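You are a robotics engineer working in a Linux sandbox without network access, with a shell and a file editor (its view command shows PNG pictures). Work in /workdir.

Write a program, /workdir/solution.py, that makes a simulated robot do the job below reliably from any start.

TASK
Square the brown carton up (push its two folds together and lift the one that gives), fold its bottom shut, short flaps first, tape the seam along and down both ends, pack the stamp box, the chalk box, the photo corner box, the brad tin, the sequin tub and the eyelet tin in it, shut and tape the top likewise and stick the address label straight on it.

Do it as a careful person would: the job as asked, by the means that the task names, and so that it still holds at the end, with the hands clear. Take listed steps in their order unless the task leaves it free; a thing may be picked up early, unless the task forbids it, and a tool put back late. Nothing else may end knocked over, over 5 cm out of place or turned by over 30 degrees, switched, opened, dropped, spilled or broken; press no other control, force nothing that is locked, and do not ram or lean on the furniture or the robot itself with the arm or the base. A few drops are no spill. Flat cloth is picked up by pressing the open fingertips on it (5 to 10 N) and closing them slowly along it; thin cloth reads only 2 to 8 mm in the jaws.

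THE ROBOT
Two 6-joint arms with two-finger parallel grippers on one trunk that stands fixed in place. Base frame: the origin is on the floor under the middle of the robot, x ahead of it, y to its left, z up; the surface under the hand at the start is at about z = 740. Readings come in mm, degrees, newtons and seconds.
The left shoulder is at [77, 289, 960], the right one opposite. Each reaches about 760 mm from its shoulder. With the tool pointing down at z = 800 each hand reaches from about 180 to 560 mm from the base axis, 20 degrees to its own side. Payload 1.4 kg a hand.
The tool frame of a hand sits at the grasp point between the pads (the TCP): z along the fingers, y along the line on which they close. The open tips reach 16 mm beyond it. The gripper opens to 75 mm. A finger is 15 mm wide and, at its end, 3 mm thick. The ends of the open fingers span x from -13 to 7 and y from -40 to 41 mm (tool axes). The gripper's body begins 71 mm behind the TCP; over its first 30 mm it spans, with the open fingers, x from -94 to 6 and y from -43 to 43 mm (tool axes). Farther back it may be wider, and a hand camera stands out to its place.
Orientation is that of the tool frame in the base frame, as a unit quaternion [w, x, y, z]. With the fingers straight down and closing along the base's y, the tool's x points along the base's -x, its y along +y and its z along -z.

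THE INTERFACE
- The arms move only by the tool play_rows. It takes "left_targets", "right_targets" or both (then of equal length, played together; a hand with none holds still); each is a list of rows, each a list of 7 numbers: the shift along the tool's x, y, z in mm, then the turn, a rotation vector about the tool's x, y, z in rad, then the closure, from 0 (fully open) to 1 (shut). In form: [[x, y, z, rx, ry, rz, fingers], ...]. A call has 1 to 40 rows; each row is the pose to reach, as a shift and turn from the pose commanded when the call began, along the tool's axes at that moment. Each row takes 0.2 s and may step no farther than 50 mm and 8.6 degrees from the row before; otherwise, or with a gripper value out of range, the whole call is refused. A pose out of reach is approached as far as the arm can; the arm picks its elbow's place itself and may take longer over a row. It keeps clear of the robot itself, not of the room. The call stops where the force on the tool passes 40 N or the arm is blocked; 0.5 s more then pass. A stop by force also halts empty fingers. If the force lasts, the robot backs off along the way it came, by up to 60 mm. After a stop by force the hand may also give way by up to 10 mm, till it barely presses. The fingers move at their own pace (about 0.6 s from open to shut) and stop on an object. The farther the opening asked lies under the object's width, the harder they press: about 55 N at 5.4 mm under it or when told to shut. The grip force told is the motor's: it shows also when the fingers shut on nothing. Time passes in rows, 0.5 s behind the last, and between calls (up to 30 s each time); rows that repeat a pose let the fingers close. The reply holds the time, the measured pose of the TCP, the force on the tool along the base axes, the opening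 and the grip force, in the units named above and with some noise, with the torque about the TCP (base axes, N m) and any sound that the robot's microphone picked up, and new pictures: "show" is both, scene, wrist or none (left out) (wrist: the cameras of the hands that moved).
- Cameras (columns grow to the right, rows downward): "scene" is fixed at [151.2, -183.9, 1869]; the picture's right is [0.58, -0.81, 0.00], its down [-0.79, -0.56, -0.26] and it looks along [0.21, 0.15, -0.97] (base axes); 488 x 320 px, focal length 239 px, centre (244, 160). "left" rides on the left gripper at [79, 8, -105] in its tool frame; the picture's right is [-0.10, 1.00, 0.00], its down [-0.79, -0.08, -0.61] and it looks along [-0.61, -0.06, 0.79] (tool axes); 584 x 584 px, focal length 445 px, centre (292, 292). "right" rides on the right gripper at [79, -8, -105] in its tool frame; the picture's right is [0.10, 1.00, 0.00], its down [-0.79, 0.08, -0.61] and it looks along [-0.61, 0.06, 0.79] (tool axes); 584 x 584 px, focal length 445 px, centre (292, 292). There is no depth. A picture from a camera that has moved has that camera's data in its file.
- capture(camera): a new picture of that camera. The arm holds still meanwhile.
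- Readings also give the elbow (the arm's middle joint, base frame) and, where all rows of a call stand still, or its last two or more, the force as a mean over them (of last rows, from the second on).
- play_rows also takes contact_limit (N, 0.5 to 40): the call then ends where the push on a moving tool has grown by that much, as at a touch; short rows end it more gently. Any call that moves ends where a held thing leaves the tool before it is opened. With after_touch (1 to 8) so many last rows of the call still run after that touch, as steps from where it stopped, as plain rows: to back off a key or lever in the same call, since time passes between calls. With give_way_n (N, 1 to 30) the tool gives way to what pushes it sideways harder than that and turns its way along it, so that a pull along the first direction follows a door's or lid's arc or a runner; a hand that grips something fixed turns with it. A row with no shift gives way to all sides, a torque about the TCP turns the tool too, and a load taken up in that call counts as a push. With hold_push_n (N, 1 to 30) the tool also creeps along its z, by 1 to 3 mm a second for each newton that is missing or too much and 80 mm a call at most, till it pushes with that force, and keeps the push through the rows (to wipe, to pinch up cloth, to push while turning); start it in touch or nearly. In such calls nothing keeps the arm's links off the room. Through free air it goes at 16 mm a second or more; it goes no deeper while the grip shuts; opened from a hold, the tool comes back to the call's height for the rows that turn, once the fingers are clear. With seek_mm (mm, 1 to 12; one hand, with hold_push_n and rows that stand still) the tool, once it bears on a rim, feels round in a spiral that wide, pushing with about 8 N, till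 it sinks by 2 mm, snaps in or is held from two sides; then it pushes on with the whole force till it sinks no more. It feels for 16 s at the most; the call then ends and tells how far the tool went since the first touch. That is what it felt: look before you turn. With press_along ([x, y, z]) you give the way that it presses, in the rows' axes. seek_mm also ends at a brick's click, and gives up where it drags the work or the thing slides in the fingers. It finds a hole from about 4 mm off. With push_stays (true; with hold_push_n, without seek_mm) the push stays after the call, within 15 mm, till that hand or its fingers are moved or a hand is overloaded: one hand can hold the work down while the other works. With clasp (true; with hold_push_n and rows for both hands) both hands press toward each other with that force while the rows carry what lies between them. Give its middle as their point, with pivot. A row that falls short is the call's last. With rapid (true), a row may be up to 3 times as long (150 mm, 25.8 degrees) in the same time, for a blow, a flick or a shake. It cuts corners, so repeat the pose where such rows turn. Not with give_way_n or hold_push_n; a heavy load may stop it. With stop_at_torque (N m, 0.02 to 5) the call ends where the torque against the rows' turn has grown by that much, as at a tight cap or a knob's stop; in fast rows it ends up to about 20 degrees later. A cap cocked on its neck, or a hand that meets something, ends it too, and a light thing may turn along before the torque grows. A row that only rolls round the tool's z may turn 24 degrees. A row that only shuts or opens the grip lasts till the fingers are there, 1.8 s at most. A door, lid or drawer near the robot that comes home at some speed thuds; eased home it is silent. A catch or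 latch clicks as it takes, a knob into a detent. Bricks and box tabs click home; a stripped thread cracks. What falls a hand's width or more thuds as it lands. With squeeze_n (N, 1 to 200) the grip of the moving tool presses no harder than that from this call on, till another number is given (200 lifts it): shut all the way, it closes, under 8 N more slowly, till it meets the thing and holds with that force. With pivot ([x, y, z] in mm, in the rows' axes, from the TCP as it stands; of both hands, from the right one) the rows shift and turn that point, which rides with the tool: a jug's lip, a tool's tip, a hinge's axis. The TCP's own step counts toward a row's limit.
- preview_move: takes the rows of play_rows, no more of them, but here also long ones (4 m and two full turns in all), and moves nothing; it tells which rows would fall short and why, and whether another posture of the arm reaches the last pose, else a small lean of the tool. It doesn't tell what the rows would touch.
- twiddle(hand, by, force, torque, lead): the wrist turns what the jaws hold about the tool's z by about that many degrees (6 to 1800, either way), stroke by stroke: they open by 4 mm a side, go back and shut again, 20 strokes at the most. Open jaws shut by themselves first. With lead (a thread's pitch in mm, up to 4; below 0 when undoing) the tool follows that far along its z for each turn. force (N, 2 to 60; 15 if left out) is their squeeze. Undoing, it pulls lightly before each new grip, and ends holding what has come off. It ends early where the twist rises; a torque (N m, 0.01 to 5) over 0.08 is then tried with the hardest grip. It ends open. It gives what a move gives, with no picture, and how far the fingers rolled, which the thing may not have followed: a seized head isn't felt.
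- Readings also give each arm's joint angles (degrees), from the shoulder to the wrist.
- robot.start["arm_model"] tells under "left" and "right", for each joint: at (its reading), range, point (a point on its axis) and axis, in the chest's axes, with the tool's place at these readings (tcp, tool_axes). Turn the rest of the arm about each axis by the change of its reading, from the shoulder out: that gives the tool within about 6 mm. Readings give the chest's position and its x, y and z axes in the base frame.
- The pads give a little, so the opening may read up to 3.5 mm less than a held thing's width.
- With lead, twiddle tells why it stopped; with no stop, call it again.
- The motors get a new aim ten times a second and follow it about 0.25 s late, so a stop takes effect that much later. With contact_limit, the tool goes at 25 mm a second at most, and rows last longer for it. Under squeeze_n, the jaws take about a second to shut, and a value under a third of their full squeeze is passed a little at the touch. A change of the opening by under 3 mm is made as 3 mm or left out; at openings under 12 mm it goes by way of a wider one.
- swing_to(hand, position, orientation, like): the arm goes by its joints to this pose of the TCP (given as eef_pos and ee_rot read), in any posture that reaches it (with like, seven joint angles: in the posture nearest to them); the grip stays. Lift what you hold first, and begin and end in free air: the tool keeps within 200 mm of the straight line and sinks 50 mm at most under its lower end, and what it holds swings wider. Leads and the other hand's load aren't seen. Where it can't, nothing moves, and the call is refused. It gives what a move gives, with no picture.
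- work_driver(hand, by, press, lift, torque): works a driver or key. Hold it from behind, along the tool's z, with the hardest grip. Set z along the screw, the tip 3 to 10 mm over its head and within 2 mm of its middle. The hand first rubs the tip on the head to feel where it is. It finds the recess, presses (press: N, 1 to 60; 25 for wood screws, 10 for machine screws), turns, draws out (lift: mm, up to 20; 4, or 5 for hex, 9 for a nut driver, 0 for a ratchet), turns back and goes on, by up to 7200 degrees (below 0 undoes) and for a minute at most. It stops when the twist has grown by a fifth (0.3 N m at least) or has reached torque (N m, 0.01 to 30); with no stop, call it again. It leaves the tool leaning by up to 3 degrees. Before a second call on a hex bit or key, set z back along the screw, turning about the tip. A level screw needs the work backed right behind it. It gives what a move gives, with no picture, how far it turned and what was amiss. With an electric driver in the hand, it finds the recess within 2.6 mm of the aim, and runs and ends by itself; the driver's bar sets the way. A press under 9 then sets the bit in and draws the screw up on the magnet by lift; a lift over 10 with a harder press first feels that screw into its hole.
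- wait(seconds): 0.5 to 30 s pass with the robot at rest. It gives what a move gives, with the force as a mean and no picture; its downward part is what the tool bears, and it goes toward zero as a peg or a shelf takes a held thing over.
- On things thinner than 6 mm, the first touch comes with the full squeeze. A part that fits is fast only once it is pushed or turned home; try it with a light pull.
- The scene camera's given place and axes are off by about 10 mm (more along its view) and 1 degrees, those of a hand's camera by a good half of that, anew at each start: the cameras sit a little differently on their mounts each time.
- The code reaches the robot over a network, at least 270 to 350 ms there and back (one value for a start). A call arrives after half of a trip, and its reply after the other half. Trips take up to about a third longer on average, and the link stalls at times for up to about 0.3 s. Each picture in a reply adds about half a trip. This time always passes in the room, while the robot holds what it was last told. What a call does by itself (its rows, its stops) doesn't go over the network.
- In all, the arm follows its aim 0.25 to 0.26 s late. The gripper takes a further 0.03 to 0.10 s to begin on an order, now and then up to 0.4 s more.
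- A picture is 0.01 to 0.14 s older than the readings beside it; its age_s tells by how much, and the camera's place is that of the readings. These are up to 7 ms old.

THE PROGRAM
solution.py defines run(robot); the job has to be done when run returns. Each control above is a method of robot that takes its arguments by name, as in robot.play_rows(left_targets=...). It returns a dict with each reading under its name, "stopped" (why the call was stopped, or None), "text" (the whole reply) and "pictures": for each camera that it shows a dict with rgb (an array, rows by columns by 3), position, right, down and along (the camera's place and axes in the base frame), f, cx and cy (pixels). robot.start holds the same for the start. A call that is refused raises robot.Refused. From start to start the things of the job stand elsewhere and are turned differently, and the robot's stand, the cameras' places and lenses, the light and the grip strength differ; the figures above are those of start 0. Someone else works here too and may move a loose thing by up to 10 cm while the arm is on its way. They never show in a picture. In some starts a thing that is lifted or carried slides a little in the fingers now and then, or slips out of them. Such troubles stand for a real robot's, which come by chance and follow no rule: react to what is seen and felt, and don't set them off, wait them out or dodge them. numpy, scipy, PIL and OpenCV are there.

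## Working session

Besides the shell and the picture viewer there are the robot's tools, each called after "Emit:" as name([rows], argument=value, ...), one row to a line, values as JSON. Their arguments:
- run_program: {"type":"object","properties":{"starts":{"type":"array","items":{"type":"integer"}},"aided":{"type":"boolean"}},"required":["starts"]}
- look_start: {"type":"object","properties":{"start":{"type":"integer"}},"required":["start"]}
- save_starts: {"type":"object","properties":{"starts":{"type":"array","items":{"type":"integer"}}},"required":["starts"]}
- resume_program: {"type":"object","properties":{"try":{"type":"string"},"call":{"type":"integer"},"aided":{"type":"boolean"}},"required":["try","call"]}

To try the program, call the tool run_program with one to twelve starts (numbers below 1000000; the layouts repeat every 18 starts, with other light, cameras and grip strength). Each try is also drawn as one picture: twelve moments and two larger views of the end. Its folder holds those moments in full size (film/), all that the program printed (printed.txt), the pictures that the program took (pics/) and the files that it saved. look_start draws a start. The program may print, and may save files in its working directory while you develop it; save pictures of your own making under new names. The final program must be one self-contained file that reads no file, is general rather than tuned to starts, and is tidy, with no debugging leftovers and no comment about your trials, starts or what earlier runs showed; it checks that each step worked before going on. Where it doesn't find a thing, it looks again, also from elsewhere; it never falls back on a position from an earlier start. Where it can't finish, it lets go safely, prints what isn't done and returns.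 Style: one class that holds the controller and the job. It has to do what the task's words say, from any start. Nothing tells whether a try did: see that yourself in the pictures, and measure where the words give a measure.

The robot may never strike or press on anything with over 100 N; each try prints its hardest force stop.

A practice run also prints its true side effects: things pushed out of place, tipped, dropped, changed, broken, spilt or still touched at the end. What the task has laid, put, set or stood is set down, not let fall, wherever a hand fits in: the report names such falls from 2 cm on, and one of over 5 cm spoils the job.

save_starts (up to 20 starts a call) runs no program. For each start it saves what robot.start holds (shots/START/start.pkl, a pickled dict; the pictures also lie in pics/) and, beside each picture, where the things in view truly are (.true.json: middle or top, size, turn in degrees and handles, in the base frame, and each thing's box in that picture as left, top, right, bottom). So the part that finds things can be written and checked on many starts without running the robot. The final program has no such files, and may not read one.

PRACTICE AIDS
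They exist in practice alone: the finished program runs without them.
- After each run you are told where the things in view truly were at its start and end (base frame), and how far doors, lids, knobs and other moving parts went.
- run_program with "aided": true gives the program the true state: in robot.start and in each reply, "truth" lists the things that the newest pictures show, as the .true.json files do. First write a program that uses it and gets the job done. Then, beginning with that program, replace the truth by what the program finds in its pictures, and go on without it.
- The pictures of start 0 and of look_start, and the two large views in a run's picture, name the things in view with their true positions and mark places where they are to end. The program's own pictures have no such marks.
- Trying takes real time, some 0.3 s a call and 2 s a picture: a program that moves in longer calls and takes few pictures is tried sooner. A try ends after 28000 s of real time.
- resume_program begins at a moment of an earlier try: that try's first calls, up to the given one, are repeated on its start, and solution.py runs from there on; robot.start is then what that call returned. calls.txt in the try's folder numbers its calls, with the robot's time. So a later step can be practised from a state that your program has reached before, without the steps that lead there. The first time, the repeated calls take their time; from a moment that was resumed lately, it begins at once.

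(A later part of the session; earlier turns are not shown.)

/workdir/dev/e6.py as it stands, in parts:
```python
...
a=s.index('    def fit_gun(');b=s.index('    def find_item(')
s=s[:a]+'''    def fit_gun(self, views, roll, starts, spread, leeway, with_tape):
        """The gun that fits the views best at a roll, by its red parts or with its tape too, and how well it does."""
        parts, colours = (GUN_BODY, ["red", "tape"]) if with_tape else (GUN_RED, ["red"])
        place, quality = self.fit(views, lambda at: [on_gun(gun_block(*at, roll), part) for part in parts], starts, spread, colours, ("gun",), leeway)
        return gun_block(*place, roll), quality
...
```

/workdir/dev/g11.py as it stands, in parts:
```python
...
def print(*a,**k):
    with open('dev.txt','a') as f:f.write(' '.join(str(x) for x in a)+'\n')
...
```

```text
truly, at the end (base frame, mm): brown carton middle [363.0, 151.0, 794.0], turned 41.0 degrees; address label middle [441.0, 60.0, 846.0], turned -50.0 degrees; red tape gun middle [394.0, 354.0, 769.0], turned 19.0 degrees; brown carton front top flap middle [390.0, 120.0, 845.0], turned to 90.0 degrees (shut 90.0, open 0.0); brown carton right top flap middle [471.0, 136.0, 841.0], turned to 90.0 degrees (shut 90.0, open 0.0); label feeder middle [515.0, -400.0, 777.0], turned -88.0 degrees; brown carton right wall middle [501.0, 163.0, 794.0], turned to 89.8 degrees (shut 90.0, open 0.0); brown carton back top flap middle [444.0, 59.0, 844.0], turned to 90.3 degrees (shut 90.0, open 0.0)
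truly, parts that move: brown carton front bottom flap turns from 90 (shut) to 0 (open) degrees: 0 at the start, -2 to 90.3 on the way, 90 at the end; brown carton back wall turns from 90 (shut) to 0 (open) degrees: 178 at the start, 45 to 178 on the way, 90.2 at the end; brown carton left wall turns from 90 (shut) to 0 (open) degrees: 2 at the start, 2 to 135 on the way, 89.7 at the end; brown carton left bottom flap turns from 90 (shut) to 0 (open) degrees: 0 at the start, -0.4 to 155.9 on the way, 89.7 at the end; brown carton back bottom flap turns from 90 (shut) to 0 (open) degrees: 0 at the start, -2 to 90.3 on the way, 90 at the end; brown carton right wall turns from 90 (shut) to 0 (open) degrees: 2 at the start, 2 to 135 on the way, 89.8 at the end; brown carton front top flap turns from 90 (shut) to 0 (open) degrees: 0 at the start, -0.6 to 90.3 on the way, 90 at the end; brown carton left top flap turns from 90 (shut) to 0 (open) degrees: 0 at the start, -0.2 to 139 on the way, 90 at the end
The carton is packed, taped and labelled.

start 130: the program ran to its end; ended at 2406 s after 890 calls; force stops 0; side effects: none; picture: runs/148_start130/film.png
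truly, at the start (base frame, mm): brown carton middle [431.0, 120.0, 743.0], turned -91.0 degrees; stamp box middle [368.0, -372.0, 755.0], turned -114.0 degrees; brown carton inside top [386.0, 121.0, 825.0], turned -91.0 degrees; chalk box middle [536.0, -197.0, 751.0], turned -91.0 degrees; photo corner box middle [649.0, 14.0, 758.0], turned -108.0 degrees; brad tin middle [497.0, -379.0, 752.0], turned -57.0 degrees; sequin tub middle [464.0, -174.0, 759.0], turned 63.0 degrees; eyelet tin middle [569.0, 547.0, 755.0], turned 162.0 degrees; address label middle [600.0, -330.0, 815.0], turned -92.0 degrees; brown carton left bottom flap middle [344.0, 153.0, 750.0], turned to 0.0 degrees (shut 90.0, open 0.0); brown carton front bottom flap middle [339.0, 123.0, 743.0], turned to 0.0 degrees (shut 90.0, open 0.0); brown carton right bottom flap middle [339.0, -67.0, 746.0], turned to -0.0 degrees (shut 90.0, open 0.0); brown carton left wall middle [431.0, 150.0, 750.0], turned to 2.0 degrees (shut 90.0, open 0.0); brown carton right wall middle [426.0, -70.0, 746.0], turned to 2.0 degrees (shut 90.0, open 0.0); brown carton back bottom flap middle [335.0, -37.0, 753.0], turned to 0.0 degrees (shut 90.0, open 0.0); brown carton back wall middle [427.0, -40.0, 753.0], turned to 178.0 degrees (shut 90.0, open 0.0)
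truly, at the end (base frame, mm): brown carton middle [386.0, 92.0, 794.0], turned 33.0 degrees; address label middle [448.0, -13.0, 846.0], turned -58.0 degrees; red tape gun middle [483.0, 405.0, 769.0], turned 7.0 degrees; brown carton front top flap middle [408.0, 57.0, 844.0], turned to 90.1 degrees (shut 90.0, open 0.0); brown carton left wall middle [336.0, -38.0, 794.0], turned to 89.8 degrees (shut 90.0, open 0.0); brown carton back top flap middle [453.0, -12.0, 844.0], turned to 90.3 degrees (shut 90.0, open 0.0); brown carton back wall middle [475.0, -46.0, 794.0], turned to 90.2 degrees (shut 90.0, open 0.0); brown carton right wall middle [525.0, 83.0, 794.0], turned to 89.8 degrees (shut 90.0, open 0.0); label feeder middle [626.0, -331.0, 777.0], turned -92.0 degrees
truly, parts that move: brown carton left bottom flap turns from 90 (shut) to 0 (open) degrees: 0 at the start, 0 to 154.3 on the way, 89.7 at the end; brown carton front bottom flap turns from 90 (shut) to 0 (open) degrees: 0 at the start, -7.2 to 90.4 on the way, 90 at the end; brown carton right bottom flap turns from 90 (shut) to 0 (open) degrees: -0 at the start, -0 to 146.5 on the way, 89.7 at the end; brown carton left wall turns from 90 (shut) to 0 (open) degrees: 2 at the start, 2 to 135 on the way, 89.8 at the end; brown carton right wall turns from 90 (shut) to 0 (open) degrees: 2 at the start, 2 to 135 on the way, 89.8 at the end; brown carton back bottom flap turns from 90 (shut) to 0 (open) degrees: 0 at the start, -3.2 to 90.4 on the way, 90 at the end; brown carton back wall turns from 90 (shut) to 0 (open) degrees: 178 at the start, 45 to 178 on the way, 90.2 at the end; brown carton left top flap turns from 90 (shut) to 0 (open) degrees: 0 at the start, 0 to 139.1 on the way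, 90 at the end
In clear_away, the photo corner box is not between the fingers.
In pack, the photo corner box is caught on its way down.
In pack, the photo corner box is caught on its way down.
In pack, the photo corner box is caught on its way down.
In pack, the photo corner box is caught on its way down.
In pack, the photo corner box is caught on its way down.
The carton is packed, taped and labelled.

start 131: the program ran to its end; ended at 1581 s after 603 calls; force stops 0; side effects: none; picture: runs/148_start131/film.png
truly, at the start (base frame, mm): brown carton middle [386.0, 22.0, 743.0], turned -101.0 degrees; stamp box middle [375.0, -326.0, 755.0], turned 76.0 degrees; brown carton inside top [342.0, 30.0, 825.0], turned -101.0 degrees; chalk box middle [336.0, -433.0, 751.0], turned -77.0 degrees; photo corner box middle [589.0, 1.0, 758.0], turned -76.0 degrees; brad tin middle [458.0, -380.0, 752.0], turned -150.0 degrees; sequin tub middle [598.0, -255.0, 760.0], turned 132.0 degrees; eyelet tin middle [671.0, 257.0, 755.0], turned 134.0 degrees; address label middle [618.0, -450.0, 815.0], turned -94.0 degrees; red tape gun middle [421.0, 232.0, 769.0], turned 1.0 degrees; brown carton left bottom flap middle [306.0, 68.0, 750.0], turned to 0.0 degrees (shut 90.0, open 0.0); brown carton left wall middle [391.0, 51.0, 750.0], turned to 2.0 degrees (shut 90.0, open 0.0); brown carton front bottom flap middle [296.0, 39.0, 743.0], turned to 0.0 degrees (shut 90.0, open 0.0); brown carton right top flap middle [435.0, -182.0, 746.0], turned to -0.0 degrees (shut 90.0, open 0.0); brown carton back bottom flap middle [265.0, -118.0, 753.0], turned to 0.0 degrees (shut 90.0, open 0.0); brown carton back wall middle [355.0, -135.0, 753.0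], turned to 178.0 degrees (shut 90.0, open 0.0)
truly, at the end (base frame, mm): brown carton middle [323.0, -34.0, 794.0], turned 121.0 degrees; photo corner box middle [480.0, 352.0, 757.0], turned -179.0 degrees; brad tin middle [458.0, -380.0, 752.0], turned -150.0 degrees; sequin tub middle [598.0, -255.0, 760.0], turned 132.0 degrees; eyelet tin middle [662.0, 373.0, 755.0], turned 154.0 degrees; address label middle [618.0, -450.0, 815.0], turned -94.0 degrees; brown carton right top flap middle [333.0, 107.0, 881.0], turned to -1.5 degrees (shut 90.0, open 0.0); red tape gun middle [420.0, 239.0, 769.0], turned 1.0 degrees; brown carton right wall middle [334.0, 107.0, 794.0], turned to 87.6 degrees (shut 90.0, open 0.0); brown carton left top flap middle [448.0, -85.0, 881.0], turned to 0.9 degrees (shut 90.0, open 0.0); brown carton back top flap middle [460.0, 55.0, 885.0], turned to -0.5 degrees (shut 90.0, open 0.0); brown carton left wall middle [449.0, -86.0, 794.0], turned to 87.6 degrees (shut 90.0, open 0.0); brown carton back wall middle [460.0, 55.0, 794.0], turned to 92.4 degrees (shut 90.0, open 0.0); brown carton left bottom flap middle [427.0, -52.0, 748.0], turned to 91.2 degrees (shut 90.0, open 0.0); label feeder middle [644.0, -452.0, 777.0], turned -94.0 degrees
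truly, parts that move: brown carton left bottom flap turns from 90 (shut) to 0 (open) degrees: 0 at the start, 0 to 155.2 on the way, 91.2 at the end; brown carton left wall turns from 90 (shut) to 0 (open) degrees: 2 at the start, 2 to 135 on the way, 87.6 at the end; brown carton front bottom flap turns from 90 (shut) to 0 (open) degrees: 0 at the start, -1.9 to 90.4 on the way, 90 at the end; brown carton right top flap turns from 90 (shut) to 0 (open) degrees: -0 at the start, -1.5 to 1.2 on the way, -1.5 at the end; brown carton back bottom flap turns from 90 (shut) to 0 (open) degrees: 0 at the start, -1.6 to 90.3 on the way, 90 at the end; brown carton back wall turns from 90 (shut) to 0 (open) degrees: 178 at the start, 45 to 178 on the way, 92.4 at the end; brown carton back top flap turns from 90 (shut) to 0 (open) degrees: 0 at the start, -0.5 to 1.3 on the way, -0.5 at the end; brown carton left top flap turns from 90 (shut) to 0 (open) degrees: 0 at the start, 0 to 3.2 on the way, 0.9 at the end
In fold_short_flaps, a move was stopped (a pose was out of reach).
In pack, the photo corner box is caught on its way down.
In pack, the photo corner box is caught on its way down.
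In pack, the photo corner box is caught on its way down.
In pack, the photo corner box is caught on its way down.
In pack, the photo corner box is caught on its way down.
In pack, the photo corner box is caught on its way down.
In pack, the photo corner box is caught on its way down.
In pack, the photo corner box is caught on its way down.
Not done: packing the photo corner box, packing the brad tin, packing the sequin tub, packing the eyelet tin, looking into the carton, folding the top's short flaps, folding the top's long flaps, taping the top, sticking the label on, getting the label straight.

start 132: the program ran to its end; ended at 1870 s after 672 calls; force stops 0; side effects: none; picture: runs/148_start132/film.png
truly, at the start (base frame, mm): brown carton middle [410.0, 116.0, 743.0], turned -80.0 degrees; stamp box middle [370.0, -229.0, 755.0], turned 179.0 degrees; brown carton inside top [366.0, 109.0, 825.0], turned -80.0 degrees; chalk box middle [332.0, -416.0, 751.0], turned -32.0 degrees; photo corner box middle [531.0, -206.0, 758.0], turned -72.0 degrees; brad tin middle [527.0, -468.0, 752.0], turned 127.0 degrees; sequin tub middle [438.0, -360.0, 759.0], turned 22.0 degrees; eyelet tin middle [667.0, 333.0, 755.0], turned -106.0 degrees; address label middle [597.0, -345.0, 815.0], turned -79.0 degrees; brown carton left bottom flap middle [319.0, 131.0, 750.0], turned to 0.0 degrees (shut 90.0, open 0.0); brown carton front bottom flap middle [320.0, 100.0, 743.0], turned to 0.0 degrees (shut 90.0, open 0.0); brown carton left wall middle [405.0, 146.0, 750.0], turned to 2.0 degrees (shut 90.0, open 0.0); brown carton right bottom flap middle [357.0, -86.0, 746.0], turned to -0.0 degrees (shut 90.0, open 0.0); brown carton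 back bottom flap middle [348.0, -57.0, 753.0], turned to 0.0 degrees (shut 90.0, open 0.0); brown carton left top flap middle [491.0, 161.0, 750.0], turned to 0.0 degrees (shut 90.0, open 0.0); brown carton back wall middle [438.0, -41.0, 753.0], turned to 178.0 degrees (shut 90.0, open 0.0)
truly, at the end (base frame, mm): brown carton middle [398.0, 88.0, 794.0], turned 29.0 degrees; address label middle [455.0, -17.0, 846.0], turned -60.0 degrees; red tape gun middle [426.0, 356.0, 769.0], turned -18.0 degrees; brown carton front top flap middle [418.0, 52.0, 845.0], turned to 90.0 degrees (shut 90.0, open 0.0); brown carton left wall middle [341.0, -39.0, 794.0], turned to 89.7 degrees (shut 90.0, open 0.0); brown carton back top flap middle [459.0, -19.0, 844.0], turned to 90.3 degrees (shut 90.0, open 0.0); brown carton back wall middle [479.0, -55.0, 794.0], turned to 90.3 degrees (shut 90.0, open 0.0); label feeder middle [623.0, -340.0, 777.0], turned -79.0 degrees; brown carton right wall middle [536.0, 71.0, 794.0], turned to 89.7 degrees (shut 90.0, open 0.0)
truly, parts that move: brown carton left bottom flap turns from 90 (shut) to 0 (open) degrees: 0 at the start, -0.2 to 156.8 on the way, 89.7 at the end; brown carton front bottom flap turns from 90 (shut) to 0 (open) degrees: 0 at the start, -1.9 to 90.4 on the way, 90 at the end; brown carton left wall turns from 90 (shut) to 0 (open) degrees: 2 at the start, 2 to 135 on the way, 89.7 at the end; brown carton right bottom flap turns from 90 (shut) to 0 (open) degrees: -0 at the start, -0.5 to 148.4 on the way, 89.7 at the end; brown carton back bottom flap turns from 90 (shut) to 0 (open) degrees: 0 at the start, -1.5 to 90.3 on the way, 90 at the end; brown carton left top flap turns from 90 (shut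) to 0 (open) degrees: 0 at the start, -0.6 to 139 on the way, 90 at the end; brown carton back wall turns from 90 (shut) to 0 (open) degrees: 178 at the start, 45 to 178 on the way, 90.3 at the end; brown carton front top flap turns from 90 (shut) to 0 (open) degrees: 0 at the start, -0.5 to 90.3 on the way, 90 at the end
The carton is packed, taped and labelled.

start 133: the program ran to its end; ended at 1847 s after 669 calls; force stops 0; side effects: none; picture: runs/148_start133/film.png
truly, at the start (base frame, mm): brown carton middle [467.0, 139.0, 743.0], turned -74.0 degrees; stamp box middle [370.0, -193.0, 755.0], turned -103.0 degrees; brown carton inside top [424.0, 126.0, 825.0], turned -74.0 degrees; chalk box middle [536.0, -210.0, 751.0], turned 43.0 degrees; photo corner box middle [683.0, -206.0, 757.0], turned 166.0 degrees; brad tin middle [350.0, -332.0, 752.0], turned -103.0 degrees; sequin tub middle [492.0, -299.0, 759.0], turned -82.0 degrees; eyelet tin middle [712.0, 353.0, 755.0], turned 77.0 degrees; address label middle [647.0, -326.0, 815.0], turned -109.0 degrees; brown carton left bottom flap middle [374.0, 143.0, 750.0], turned to 0.0 degrees (shut 90.0, open 0.0); brown carton front bottom flap middle [379.0, 113.0, 743.0], turned to 0.0 degrees (shut 90.0, open 0.0); brown carton left wall middle [458.0, 168.0, 750.0], turned to 2.0 degrees (shut 90.0, open 0.0); brown carton back bottom flap middle [424.0, -40.0, 753.0], turned to 0.0 degrees (shut 90.0, open 0.0); brown carton left top flap middle [542.0, 192.0, 750.0], turned to 0.0 degrees (shut 90.0, open 0.0); brown carton front top flap middle [554.0, 165.0, 743.0], turned to 0.0 degrees (shut 90.0, open 0.0); brown carton back wall middle [512.0, -15.0, 753.0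], turned to 178.0 degrees (shut 90.0, open 0.0)
truly, at the end (base frame, mm): brown carton middle [478.0, -39.0, 794.0], turned -152.0 degrees; address label middle [455.0, -3.0, 846.0], turned -64.0 degrees; brown carton back wall middle [400.0, 105.0, 794.0], turned to 90.3 degrees (shut 90.0, open 0.0); red tape gun middle [493.0, 410.0, 769.0], turned 1.0 degrees; brown carton back top flap middle [419.0, 69.0, 845.0], turned to 89.9 degrees (shut 90.0, open 0.0); brown carton right wall middle [340.0, -19.0, 794.0], turned to 89.7 degrees (shut 90.0, open 0.0); brown carton back bottom flap middle [419.0, 69.0, 743.0], turned to 90.0 degrees (shut 90.0, open 0.0); brown carton left top flap middle [502.0, 66.0, 841.0], turned to 90.0 degrees (shut 90.0, open 0.0); brown carton front top flap middle [458.0, -3.0, 844.0], turned to 90.3 degrees (shut 90.0, open 0.0); brown carton left wall middle [538.0, 86.0, 794.0], turned to 89.7 degrees (shut 90.0, open 0.0)
truly, parts that move: brown carton left bottom flap turns from 90 (shut) to 0 (open) degrees: 0 at the start, -0.2 to 155.5 on the way, 89.7 at the end; brown carton front bottom flap turns from 90 (shut) to 0 (open) degrees: 0 at the start, -4.8 to 90.5 on the way, 90 at the end; brown carton left wall turns from 90 (shut) to 0 (open) degrees: 2 at the start, 2 to 135 on the way, 89.7 at the end; brown carton back bottom flap turns from 90 (shut) to 0 (open) degrees: 0 at the start, -3.5 to 90.4 on the way, 90 at the end; brown carton left top flap turns from 90 (shut) to 0 (open) degrees: 0 at the start, -0.4 to 139 on the way, 90 at the end; brown carton front top flap turns from 90 (shut) to 0 (open) degrees: 0 at the start, -1.3 to 90.3 on the way, 90.3 at the end; brown carton back wall turns from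 90 (shut) to 0 (open) degrees: 178 at the start, 45 to 178 on the way, 90.3 at the end; brown carton right bottom flap turns from 90 (shut) to 0 (open) degrees: -0 at the start, -0 to 149.4 on the way, 89.7 at the end
The carton is packed, taped and labelled.

start 134: the program ran to its end; ended at 1940 s after 695 calls; force stops 0; side effects: none; picture: runs/148_start134/film.png
truly, at the start (base frame, mm): brown carton middle [499.0, 87.0, 743.0], turned -106.0 degrees; stamp box middle [333.0, -220.0, 755.0], turned -19.0 degrees; brown carton inside top [457.0, 100.0, 825.0], turned -106.0 degrees; chalk box middle [406.0, -310.0, 751.0], turned 7.0 degrees; photo corner box middle [498.0, -488.0, 757.0], turned -173.0 degrees; brad tin middle [406.0, -416.0, 752.0], turned -1.0 degrees; sequin tub middle [533.0, -311.0, 759.0], turned 54.0 degrees; eyelet tin middle [691.0, 493.0, 755.0], turned 92.0 degrees; address label middle [709.0, -276.0, 815.0], turned -106.0 degrees; brown carton right wall middle [446.0, -95.0, 746.0], turned to 2.0 degrees (shut 90.0, open 0.0); brown carton right bottom flap middle [362.0, -70.0, 746.0], turned to -0.0 degrees (shut 90.0, open 0.0); brown carton back wall middle [454.0, -66.0, 753.0], turned to 178.0 degrees (shut 90.0, open 0.0); brown carton back bottom flap middle [367.0, -40.0, 753.0], turned to 0.0 degrees (shut 90.0, open 0.0); brown carton right top flap middle [530.0, -120.0, 746.0], turned to -0.0 degrees (shut 90.0, open 0.0); brown carton front bottom flap middle [412.0, 113.0, 743.0], turned to 0.0 degrees (shut 90.0, open 0.0); brown carton back top flap middle [542.0, -92.0, 753.0], turned to 0.0 degrees (shut 90.0, open 0.0)
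truly, at the end (base frame, mm): brown carton middle [475.0, -66.0, 794.0], turned -153.0 degrees; address label middle [453.0, -25.0, 846.0], turned -63.0 degrees; red tape gun middle [510.0, 339.0, 769.0], turned -9.0 degrees; brown carton back wall middle [401.0, 80.0, 794.0], turned to 90.3 degrees (shut 90.0, open 0.0); brown carton right wall middle [338.0, -44.0, 794.0], turned to 89.7 degrees (shut 90.0, open 0.0); brown carton back top flap middle [420.0, 43.0, 844.0], turned to 90.1 degrees (shut 90.0, open 0.0); brown carton front top flap middle [457.0, -30.0, 844.0], turned to 90.2 degrees (shut 90.0, open 0.0); brown carton left top flap middle [502.0, 39.0, 841.0], turned to 89.9 degrees (shut 90.0, open 0.0); brown carton left wall middle [538.0, 57.0, 794.0], turned to 89.7 degrees (shut 90.0, open 0.0)
truly, parts that move: brown carton right wall turns from 90 (shut) to 0 (open) degrees: 2 at the start, 2 to 135 on the way, 89.7 at the end; brown carton right bottom flap turns from 90 (shut) to 0 (open) degrees: -0 at the start, -0.1 to 142.9 on the way, 89.7 at the end; brown carton back wall turns from 90 (shut) to 0 (open) degrees: 178 at the start, 45 to 178 on the way, 90.3 at the end; brown carton back bottom flap turns from 90 (shut) to 0 (open) degrees: 0 at the start, -3.4 to 90.4 on the way, 90 at the end; brown carton right top flap turns from 90 (shut) to 0 (open) degrees: -0 at the start, -0 to 139 on the way, 89.9 at the end; brown carton front bottom flap turns from 90 (shut) to 0 (open) degrees: 0 at the start, -6.7 to 90.4 on the way, 90 at the end; brown carton back top flap turns from 90 (shut) to 0 (open) degrees: 0 at the start, -1.1 to 90.3 on the way, 90.1 at the end; brown carton left bottom flap turns from 90 (shut) to 0 (open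) degrees: 0 at the start, -0.1 to 153.3 on the way, 89.7 at the end
The carton is packed, taped and labelled.

start 135: the program ran to its end; ended at 1937 s after 712 calls; force stops 0; side effects: none; picture: runs/148_start135/film.png
truly, at the start (base frame, mm): brown carton middle [346.0, 58.0, 743.0], turned -52.0 degrees; stamp box middle [277.0, -289.0, 755.0], turned -93.0 degrees; brown carton inside top [310.0, 31.0, 825.0], turned -52.0 degrees; chalk box middle [353.0, -326.0, 751.0], turned -87.0 degrees; photo corner box middle [440.0, -252.0, 758.0], turned 46.0 degrees; brad tin middle [441.0, -333.0, 752.0], turned 94.0 degrees; sequin tub middle [425.0, -429.0, 759.0], turned 6.0 degrees; eyelet tin middle [541.0, 438.0, 755.0], turned 102.0 degrees; address label middle [553.0, -318.0, 815.0], turned -107.0 degrees; brown carton left bottom flap middle [258.0, 28.0, 750.0], turned to 0.0 degrees (shut 90.0, open 0.0); brown carton left wall middle [327.0, 82.0, 750.0], turned to 2.0 degrees (shut 90.0, open 0.0); brown carton front bottom flap middle [274.0, 2.0, 743.0], turned to 0.0 degrees (shut 90.0, open 0.0); brown carton back bottom flap middle [373.0, -124.0, 753.0], turned to 0.0 degrees (shut 90.0, open 0.0); brown carton left top flap middle [396.0, 136.0, 750.0], turned to 0.0 degrees (shut 90.0, open 0.0); brown carton front top flap middle [417.0, 115.0, 743.0], turned to 0.0 degrees (shut 90.0, open 0.0); label feeder middle [577.0, -326.0, 777.0], turned -107.0 degrees
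truly, at the end (base frame, mm): address label middle [440.0, 48.0, 846.0], turned -55.0 degrees; red tape gun middle [405.0, 291.0, 769.0], turned -6.0 degrees; brown carton front top flap middle [395.0, 113.0, 845.0], turned to 90.0 degrees (shut 90.0, open 0.0); brown carton left top flap middle [362.0, 38.0, 841.0], turned to 89.9 degrees (shut 90.0, open 0.0); brown carton back top flap middle [444.0, 47.0, 844.0], turned to 90.2 degrees (shut 90.0, open 0.0); label feeder middle [577.0, -326.0, 777.0], turned -107.0 degrees; brown carton left wall middle [330.0, 14.0, 794.0], turned to 89.8 degrees (shut 90.0, open 0.0); brown carton back wall middle [468.0, 15.0, 794.0], turned to 90.2 degrees (shut 90.0, open 0.0)
truly, parts that move: brown carton left bottom flap turns from 90 (shut) to 0 (open) degrees: 0 at the start, 0 to 155.5 on the way, 89.7 at the end; brown carton left wall turns from 90 (shut) to 0 (open) degrees: 2 at the start, 2 to 135 on the way, 89.8 at the end; brown carton front bottom flap turns from 90 (shut) to 0 (open) degrees: 0 at the start, -2 to 90.5 on the way, 90 at the end; brown carton back bottom flap turns from 90 (shut) to 0 (open) degrees: 0 at the start, -1.8 to 90.4 on the way, 90 at the end; brown carton left top flap turns from 90 (shut) to 0 (open) degrees: 0 at the start, -0.4 to 139 on the way, 89.9 at the end; brown carton front top flap turns from 90 (shut) to 0 (open) degrees: 0 at the start, -0.9 to 90.3 on the way, 90 at the end; brown carton back wall turns from 90 (shut) to 0 (open) degrees: 178 at the start, 45 to 178 on the way, 90.2 at the end; brown carton back top flap turns from 90 (shut) to 0 (open) degrees: 0 at the start, -1.4 to 90.3 on the way, 90.2 at the end
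The carton is packed, taped and labelled.

start 136: the program ran to its end; ended at 1913 s after 690 calls; force stops 0; side effects: none; picture: runs/148_start136/film.png
truly, at the start (base frame, mm): brown carton middle [425.0, 120.0, 743.0], turned -90.0 degrees; stamp box middle [292.0, -210.0, 756.0], turned -115.0 degrees; brown carton inside top [380.0, 120.0, 825.0], turned -90.0 degrees; chalk box middle [455.0, -221.0, 752.0], turned 52.0 degrees; photo corner box middle [447.0, -447.0, 757.0], turned -46.0 degrees; brad tin middle [598.0, -246.0, 752.0], turned -57.0 degrees; sequin tub middle [318.0, -399.0, 759.0], turned -71.0 degrees; eyelet tin middle [584.0, 459.0, 755.0], turned -74.0 degrees; address label middle [545.0, -358.0, 815.0], turned -90.0 degrees; brown carton left bottom flap middle [338.0, 150.0, 750.0], turned to 0.0 degrees (shut 90.0, open 0.0); brown carton front bottom flap middle [334.0, 120.0, 743.0], turned to 0.0 degrees (shut 90.0, open 0.0); brown carton left wall middle [425.0, 150.0, 750.0], turned to 2.0 degrees (shut 90.0, open 0.0); brown carton back bottom flap middle [334.0, -40.0, 753.0], turned to 0.0 degrees (shut 90.0, open 0.0); brown carton back wall middle [425.0, -40.0, 753.0], turned to 178.0 degrees (shut 90.0, open 0.0); brown carton left top flap middle [512.0, 150.0, 750.0], turned to 0.0 degrees (shut 90.0, open 0.0); brown carton front top flap middle [516.0, 120.0, 743.0], turned to 0.0 degrees (shut 90.0, open 0.0)
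truly, at the end (base frame, mm): brown carton middle [386.0, 105.0, 794.0], turned 33.0 degrees; red tape gun middle [448.0, 321.0, 769.0], turned 0.0 degrees; brown carton front top flap middle [408.0, 71.0, 844.0], turned to 90.1 degrees (shut 90.0, open 0.0); label feeder middle [571.0, -358.0, 777.0], turned -90.0 degrees; brown carton left wall middle [337.0, -24.0, 794.0], turned to 89.7 degrees (shut 90.0, open 0.0); brown carton right wall middle [524.0, 97.0, 794.0], turned to 89.7 degrees (shut 90.0, open 0.0); brown carton back top flap middle [453.0, 2.0, 844.0], turned to 90.3 degrees (shut 90.0, open 0.0); brown carton back wall middle [475.0, -32.0, 794.0], turned to 90.3 degrees (shut 90.0, open 0.0)
truly, parts that move: brown carton left bottom flap turns from 90 (shut) to 0 (open) degrees: 0 at the start, 0 to 154.9 on the way, 89.7 at the end; brown carton front bottom flap turns from 90 (shut) to 0 (open) degrees: 0 at the start, -3.7 to 90.4 on the way, 90 at the end; brown carton left wall turns from 90 (shut) to 0 (open) degrees: 2 at the start, 2 to 135 on the way, 89.7 at the end; brown carton back bottom flap turns from 90 (shut) to 0 (open) degrees: 0 at the start, -2.9 to 90.3 on the way, 90 at the end; brown carton back wall turns from 90 (shut) to 0 (open) degrees: 178 at the start, 45 to 178 on the way, 90.3 at the end; brown carton left top flap turns from 90 (shut) to 0 (open) degrees: 0 at the start, -0.6 to 139.1 on the way, 90 at the end; brown carton front top flap turns from 90 (shut) to 0 (open) degrees: 0 at the start, -0.5 to 90.3 on the way, 90.1 at the end; brown carton back top flap turns from 90 (shut) to 0 (open) degrees: 0 at the start, -0.4 to 90.3 on the way, 90.3 at the end
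In fold_long_flaps, a move was stopped (a pose was out of reach).
The carton is packed, taped and labelled.

start 137: the program ran to its end; ended at 1969 s after 713 calls; force stops 0; side effects: none; picture: runs/148_start137/film.png
truly, at the start (base frame, mm): brown carton middle [446.0, 47.0, 743.0], turned -90.0 degrees; stamp box middle [255.0, -267.0, 756.0], turned -34.0 degrees; brown carton inside top [401.0, 47.0, 825.0], turned -90.0 degrees; chalk box middle [400.0, -475.0, 751.0], turned -94.0 degrees; photo corner box middle [284.0, -368.0, 757.0], turned -89.0 degrees; brad tin middle [267.0, -501.0, 752.0], turned 26.0 degrees; sequin tub middle [385.0, -295.0, 759.0], turned -32.0 degrees; eyelet tin middle [542.0, 408.0, 755.0], turned 28.0 degrees; address label middle [486.0, -343.0, 815.0], turned -85.0 degrees; brown carton left bottom flap middle [358.0, 77.0, 750.0], turned to 0.0 degrees (shut 90.0, open 0.0); brown carton front bottom flap middle [354.0, 47.0, 743.0], turned to 0.0 degrees (shut 90.0, open 0.0); brown carton back bottom flap middle [355.0, -113.0, 753.0], turned to 0.0 degrees (shut 90.0, open 0.0); brown carton left wall middle [445.0, 77.0, 750.0], turned to 2.0 degrees (shut 90.0, open 0.0); brown carton right bottom flap middle [359.0, -143.0, 746.0], turned to -0.0 degrees (shut 90.0, open 0.0); brown carton back wall middle [446.0, -113.0, 753.0], turned to 178.0 degrees (shut 90.0, open 0.0); brown carton right wall middle [446.0, -143.0, 746.0], turned to 2.0 degrees (shut 90.0, open 0.0)
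truly, at the end (base frame, mm): brown carton middle [375.0, 115.0, 794.0], turned 35.0 degrees; address label middle [444.0, 20.0, 846.0], turned -57.0 degrees; red tape gun middle [397.0, 271.0, 769.0], turned 0.0 degrees; brown carton front top flap middle [399.0, 82.0, 844.0], turned to 90.2 degrees (shut 90.0, open 0.0); label feeder middle [512.0, -341.0, 777.0], turned -85.0 degrees; brown carton right top flap middle [481.0, 89.0, 841.0], turned to 89.9 degrees (shut 90.0, open 0.0); brown carton left wall middle [331.0, -16.0, 794.0], turned to 89.7 degrees (shut 90.0, open 0.0); brown carton right wall middle [514.0, 112.0, 794.0], turned to 89.7 degrees (shut 90.0, open 0.0); brown carton back top flap middle [446.0, 15.0, 844.0], turned to 90.2 degrees (shut 90.0, open 0.0); brown carton back wall middle [469.0, -19.0, 794.0], turned to 90.3 degrees (shut 90.0, open 0.0)
truly, parts that move: brown carton left bottom flap turns from 90 (shut) to 0 (open) degrees: 0 at the start, -0.6 to 151.4 on the way, 89.7 at the end; brown carton front bottom flap turns from 90 (shut) to 0 (open) degrees: 0 at the start, -5.1 to 90.3 on the way, 90 at the end; brown carton back bottom flap turns from 90 (shut) to 0 (open) degrees: 0 at the start, -4.5 to 90.3 on the way, 90 at the end; brown carton left wall turns from 90 (shut) to 0 (open) degrees: 2 at the start, 2 to 135 on the way, 89.7 at the end; brown carton right bottom flap turns from 90 (shut) to 0 (open) degrees: -0 at the start, -0 to 150 on the way, 89.7 at the end; brown carton back wall turns from 90 (shut) to 0 (open) degrees: 178 at the start, 45 to 178 on the way, 90.3 at the end; brown carton right wall turns from 90 (shut) to 0 (open) degrees: 2 at the start, 2 to 135 on the way, 89.7 at the end;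 brown carton left top flap turns from 90 (shut) to 0 (open) degrees: 0 at the start, -0.5 to 139 on the way, 89.9 at the end
The carton is packed, taped and labelled.
```

```bash
cd /workdir; cat src/k_pack.py; ls runs/148_start131 runs/148_start131/film; ls runs/148_start131/pics | grep png | tail -45 | tr '\n' ' '; sed -n '440,475p' runs/148_start131/calls.txt | cut -c1-200; cat dev/vs.py
```

```text
    # -------------------------------------------------------------- the packing

    def turn_upright(self):
        """Tips the carton twice, from bottom up to bottom down."""
        self.set_box(facing(self.box, 0))
        while self.box.lower[1] < 45:
            self.turn_over(Y, vec(0, 0, -9.5), self.work_place(0))
            if self.box.tipped[2, 2] < -0.5:
                self.set_box(self.box._replace(tipped=STANDING, upper=OPEN, lower=SHUT))

    def turn_for_packing(self):
        self.drag(self.work_place(-60))

    def look_inside(self):
        """Notes the items that are seen in the open carton and whose place is not known."""
        for hand in HANDS:
            self.rest(OTHER[hand])
            view = self.look(hand, middle_of(self.box), 320, -SIDE[hand] * 45, 80)
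            for name, item in ITEMS.items():
                points, areas = self.footprint([view], [item.colour], CARTON_FLOOR + item.size[2], ("box", *ITEMS))
                inside = within(plan_of(self.box), points)
                if name not in self.blocks and areas[inside].sum() > 500:
                    centre = vec(*np.median(points[inside], axis=0), CARTON_FLOOR + item.size[2] / 2)
                    self.blocks[name] = Block(centre, turn(Z, self.box.yaw), item.size / 2)

    def is_packed(self, name):
        return name in self.blocks and self.box.lower[1] > 45 and within(plan_of(self.box), self.blocks[name].centre[:2])

    def pack(self, name):
        item = ITEMS[name]
        if name not in self.blocks and not self.carrier(name):
            self.look_inside()
        if self.is_packed(name):
            return
        for _ in range(3):
            if not self.carrier(name) and abs(self.reach_for(name)[2] - item.tilt) > 12:
                self.set_aside(name)
        hand, tilt = self.take_item(name)
        slot = vec(self.box.x, self.box.y, CARTON_FLOOR) + turn(Z, self.box.yaw) @ vec(*item.slot, 0)
        self.set_item_down(hand, slot, self.box.yaw + item.facing, tilt)

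    def check_packing(self):
        """Packs once more what is not seen in the carton but somewhere else."""
        for name in filter(self.carrier, ITEMS):
            self.pack(name)
        for name in ITEMS:
            self.blocks.pop(name, None)
        self.look_inside()
        for name in [name for name in ITEMS if name not in self.blocks]:
            if self.look_for(name):
                self.pack(name)
        for name in ITEMS:
            self.blocks.pop(name, None)
runs/148_start131:
calls.txt
film
film.png
pics
printed.txt
solution.py

runs/148_start131/film:
00_0s.png
01_49s.png
02_99s.png
03_181s.png
04_258s.png
05_373s.png
06_530s.png
07_734s.png
08_954s.png
09_1179s.png
10_1382s.png
11_1581s.png
260_right.png 272_left.png 273_right.png 287_left.png 288_right.png 301_left.png 302_right.png 321_left.png 322_right.png 338_left.png 339_right.png 348_left.png 350_left.png 353_left.png 409_left.png 410_right.png 412_right.png 415_left.png 430_left.png 431_right.png 443_left.png 444_right.png 456_left.png 457_right.png 469_left.png 470_right.png 475_right.png 492_right.png 510_left.png 512_left.png 530_right.png 532_right.png 547_right.png 549_right.png 563_right.png 565_right.png 580_right.png 582_right.png 596_right.png 598_right.png 613_right.png 615_right.png 629_right.png 631_right.png 650_left.png 440 1208.1 s play_rows
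441 1209.9 s play_rows
442 1211.9 s play_rows
443 1215.3 s play_rows
444 1217.2 s play_rows
445 1227.0 s play_rows
446 1229.4 s play_rows
447 1231.8 s play_rows
448 1234.4 s play_rows
449 1237.0 s play_rows
450 1239.0 s play_rows
451 1243.5 s play_rows
452 1244.5 s swing_to
453 1245.5 s swing_to
454 1250.1 s play_rows
455 1254.8 s play_rows
456 1255.1 s capture
457 1257.3 s play_rows
458 1257.6 s capture
459 1259.8 s play_rows
460 1261.7 s play_rows
461 1263.7 s play_rows
462 1267.1 s play_rows
463 1269.2 s play_rows
464 1278.7 s play_rows
465 1281.3 s play_rows
466 1283.8 s play_rows
467 1286.2 s play_rows
468 1288.8 s play_rows
469 1290.0 s play_rows
470 1292.0 s play_rows
471 1294.0 s play_rows
472 1295.2 s play_rows
473 1296.2 s swing_to
474 1297.2 s swing_to
475 1300.4 s play_rows
import sys,glob,json,numpy as np,cv2,os
rows=[]
def colourful(f):
    h=cv2.cvtColor(cv2.imread(f)[40:430,90:500],cv2.COLOR_BGR2HSV);return ((h[...,0]>102)&(h[...,0]<172)&(h[...,1]>110)&(h[...,2]>35)).sum()
for run in sys.argv[1:]:
    P=[]
    for f in sorted(glob.glob(f'/workdir/runs/{run}/pics/*.png'),key=lambda f:int(os.path.basename(f).split('_')[0])):
        if 'scene' in f:continue
        j=json.load(open(f[:-4]+'.json'));a=j.get('along') or j.get('looks_along');P.append((f,'left' in f,np.degrees(np.arcsin(-a[2])),np.degrees(np.arctan2(a[1],a[0])),j['position']))
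    T=[i for i,p in enumerate(P) if i>20 and p[1] and not P[i-1][1] and -125<p[3]<-65 and p[2]<52 and 25<P[i-1][3]<80 and P[i-1][4][2]<1150]
    low=[i for i,p in enumerate(P) if i>T[0] and p[4][2]<1000 and not(p[1] and p[3]<-60) and i<T[-1]];k=[i for i in low if i<T[-1]-8][-1];I=[k+1,k+2]
    b=[t for t in T if t<I[-1]][-1];lab=[i for i,p in enumerate(P) if p[1] and -85<p[3]<-15 and p[2]>48][-1];sel=[b-1,b,max(I[-2:],key=lambda i:colourful(P[i][0])),T[-1]-1,T[-1],lab];print(run,len(T),*[os.path.basename(P[i][0])[:-4] for i in sel])
    ims=[cv2.resize(cv2.imread(P[i][0])[40:430,90:500],(256,244),interpolation=cv2.INTER_AREA) for i in sel];cv2.putText(ims[0],run[9:],(4,20),0,.7,(0,255,255),2);rows.append(np.hstack(ims))
cv2.imwrite('/workdir/v/a.png',np.vstack(rows))
```

View /workdir/runs/148_start131/film.png

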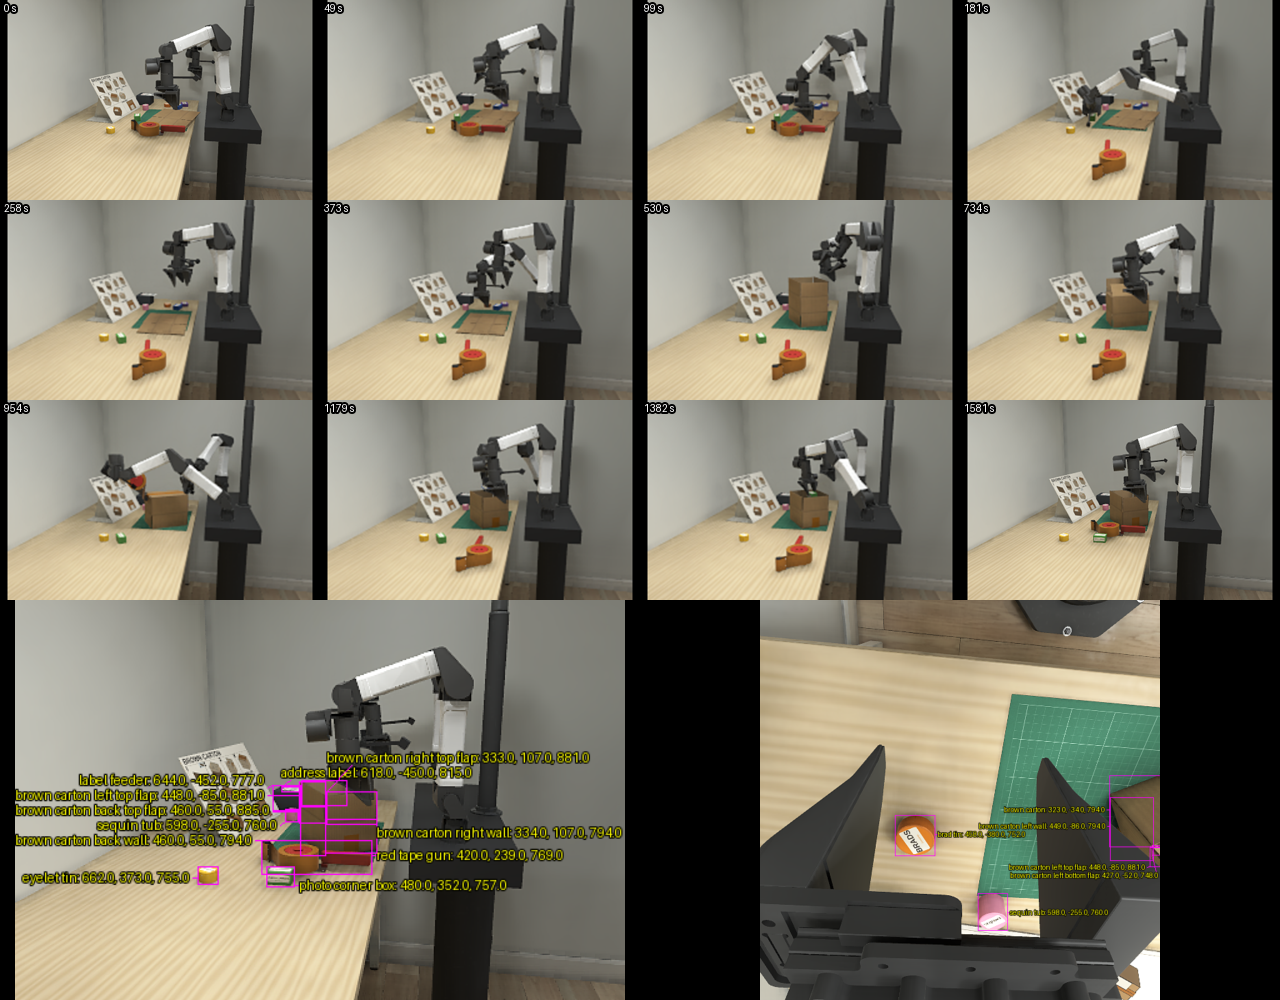

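```bash
cd /workdir; sed -n '486,530p' runs/148_start131/calls.txt | awk '{printf "%s:%s:%s ",$1,$2,substr($4,1,4)}'; echo; python - <<'E'
import cv2,numpy as np,glob
d='runs/148_start131/'
ims=[cv2.imread(d+'film/10_1382s.png')]+[cv2.imread(d+f'pics/{n}.png') for n in('512_left','530_right','532_right','547_right','549_right')]
print(ims[0].shape)
h,w=ims[0].shape[:2];ims[0]=ims[0][:h*3//4,w//2-h*3//8+30:w//2+h*3//8+30]
ims=[cv2.resize(i,(480,480),interpolation=cv2.INTER_CUBIC) for i in ims]
cv2.imwrite('v/a.png',np.vstack([np.hstack(ims[:3]),np.hstack(ims[3:])]))
E
sed -n 115,159p src/d_motion.py; sed -n '/def miss/,/def width/p' src/d_motion.py
```

```text
486:1325.1:play 487:1327.1:play 488:1328.3:play 489:1329.3:swin 490:1330.3:swin 491:1333.5:play 492:1333.8:capt 493:1338.1:play 494:1338.4:capt 495:1342.3:play 496:1346.1:play 497:1348.7:play 498:1351.1:play 499:1353.7:play 500:1356.4:play 501:1357.6:play 502:1359.6:play 503:1361.6:play 504:1362.8:play 505:1363.8:swin 506:1364.8:swin 507:1368.0:play 508:1368.3:capt 509:1371.2:play 510:1371.5:capt 511:1375.5:play 512:1379.3:play 513:1382.1:play 514:1384.5:play 515:1387.1:play 516:1389.8:play 517:1391.0:play 518:1393.0:play 519:1395.0:play 520:1396.2:play 521:1397.2:swin 522:1398.3:swin 523:1401.5:play 524:1401.8:capt 525:1404.8:play 526:1405.1:capt 527:1409.1:play 528:1413.1:play 529:1415.7:play 530:1418.1:play 
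(400, 640, 3)
        return reply

    def pause(self, seconds):
        for _ in range(int(np.ceil(seconds / 30))):
            self.note(self.robot.wait(seconds=min(seconds, 30)))

    # ------------------------------------------------------------------ motion

    def give(self, hand, q, lag, push):
        """The share of a push for which the command may lead the tool without counting as blocked, and that lead."""
        p, _, points, axes = forward(self.arm[hand], q)
        shares, shift = np.linspace(1, 0, 21), torques(self.arm[hand], q, self.contact[hand], push) / SERVO_STIFFNESS
        lengths = np.linalg.norm((lag + np.outer(shares, shift)) @ cross(axes, p - points), axis=1)
        share = shares[np.argmax(lengths < LONGEST_LEAD + 3.3 * np.linalg.norm(push))]
        return share, share * shift

    def lead(self, hand, q, lag, push):
        """The command that brings the links to q against their friction, the held load and a push."""
        weight, centre = self.held[hand][-2:]
        bear = torques(self.arm[hand], q, centre, weight * Z) / SERVO_STIFFNESS
        return q - self.flex(hand, q) + lag + DROOP + self.trim[hand] + bear + self.give(hand, q, lag, push)[1]

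    def anchor(self, hand):
        """Takes the place where a free hand has come to rest as its aim, so that the next move makes up for the miss."""
        q = self.links(hand)
        self.aim[hand] = Aim(*self.pose(hand), *self.aim[hand][2:])
        miss = self.command[hand] - self.lead(hand, q, self.lag[hand], self.aim[hand].push)
        self.trim[hand] = np.clip(self.trim[hand] + miss, -0.03, 0.03)

    def adopt(self, hand, command):
        self.command[hand] = command
        self.lag[hand] = np.clip(command - self.joints(hand), -lag_limit(command), lag_limit(command))
        self.trim[hand] = np.zeros(6)
        self.aim[hand] = Aim(*self.pose(hand), self.aim[hand].grip, NO_PUSH)

    def commands(self, hand, path):
        """The command, the lag and the aim of each row of a path, after those of the present."""
        arm, lag = self.arm[hand], self.lag[hand]
        rows, before = [(self.command[hand], lag, self.aim[hand])], inverse(arm, *self.aim[hand][:2])[0]
        for aim in path:
            q, room = inverse(arm, aim.p, aim.R)
            if room < -2 or gap_to_robot(arm, arm_balls(arm, q, hand_balls(aim.grip))) < -19:
                raise NoWay(f"the {hand} hand cannot reach {np.round(aim.p)}")
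            lag = np.clip(lag + 5 * (q - before), -lag_limit(q), lag_limit(q))
            rows.append((np.clip(self.lead(hand, q, lag, aim.push), *(JOINT_RANGE + [0.01, -0.01]).T), lag, aim))
    def miss(self, hand):
        """From where the tool's point of contact is aimed to where it is."""
        aim = self.aim[hand]
        return self.touch_point(hand) - aim.p - aim.R @ self.contact[hand]

    def width(self, hand):
```

View /workdir/v/a.png

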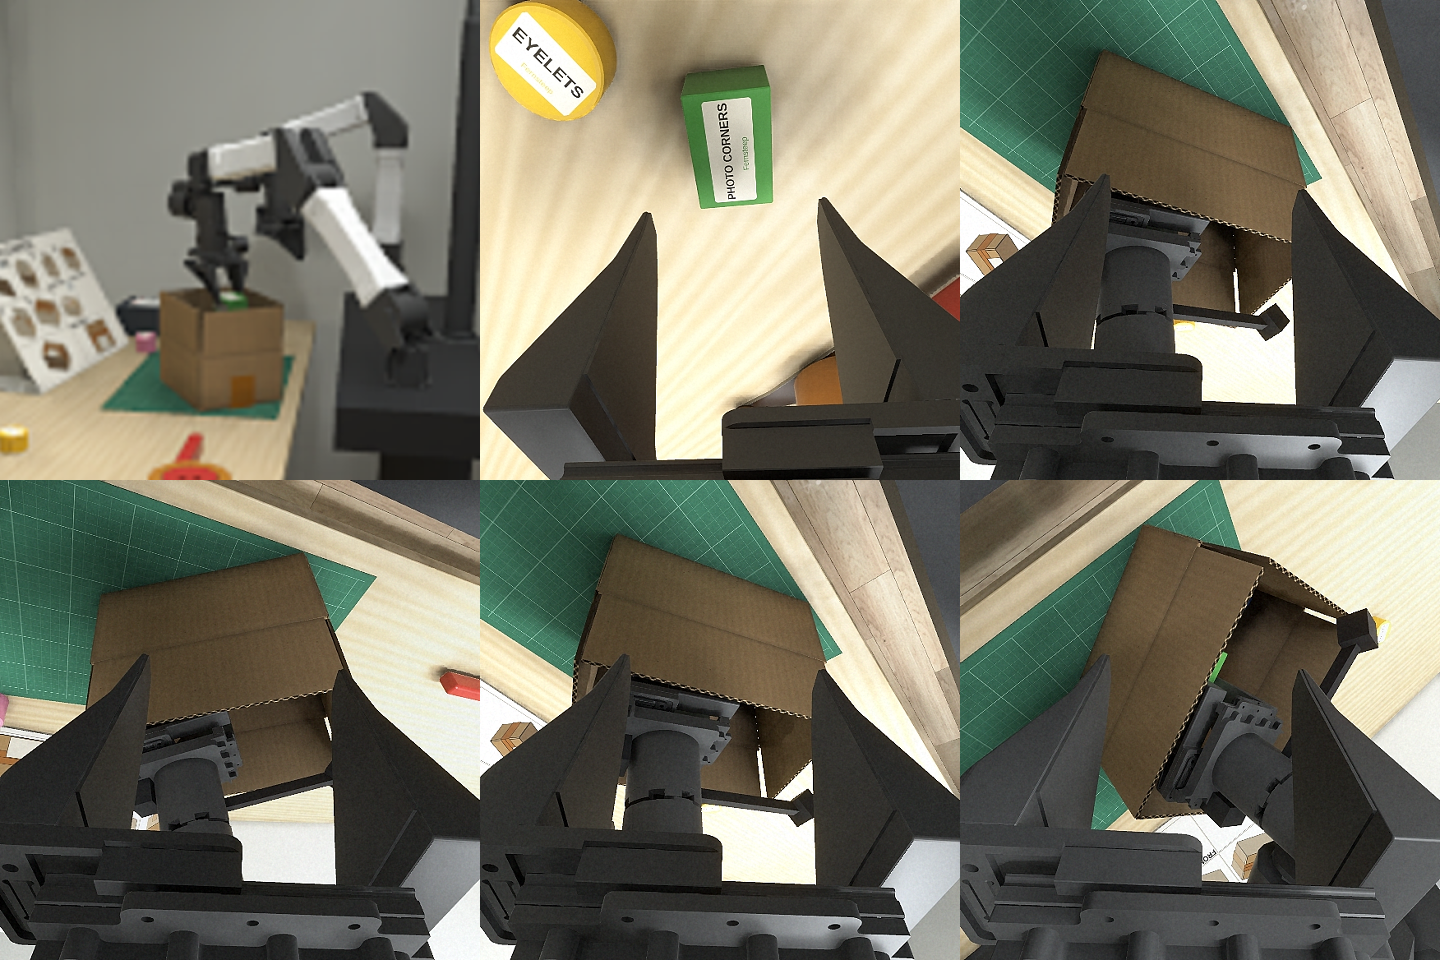

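```bash
cd /workdir; grep -c "caught" runs/14[028]_start*/printed.txt runs/13[5-9]_start*/printed.txt | grep -v ":0"; grep -n "def way_out" -A5 src/a_geometry.py; cd dev; python vs.py 148_start128 148_start130 148_start136 148_start127 148_start129 148_start132
```

```text
runs/148_start128/printed.txt:1
runs/148_start130/printed.txt:5
runs/148_start131/printed.txt:8
199:def way_out(R):
200-    """The steepest way up that leads along the inner faces of a tool's fingers."""
201-    return unit(Z - R[2, 1] * R[:, 1])
202-
203-
204-def tip_at(point, R):
148_start128 5 345_right 347_left 576_left 733_right 735_left 785_left
148_start130 2 473_right 475_left 733_left 889_right 891_left 940_left
148_start136 2 344_right 346_left 522_left 685_right 687_left 737_left
148_start127 6 387_right 398_left 540_left 695_right 697_left 754_left
148_start129 2 386_right 388_left 568_right 746_right 748_left 797_left
148_start132 2 330_right 332_left 507_left 665_right 667_left 716_left
```

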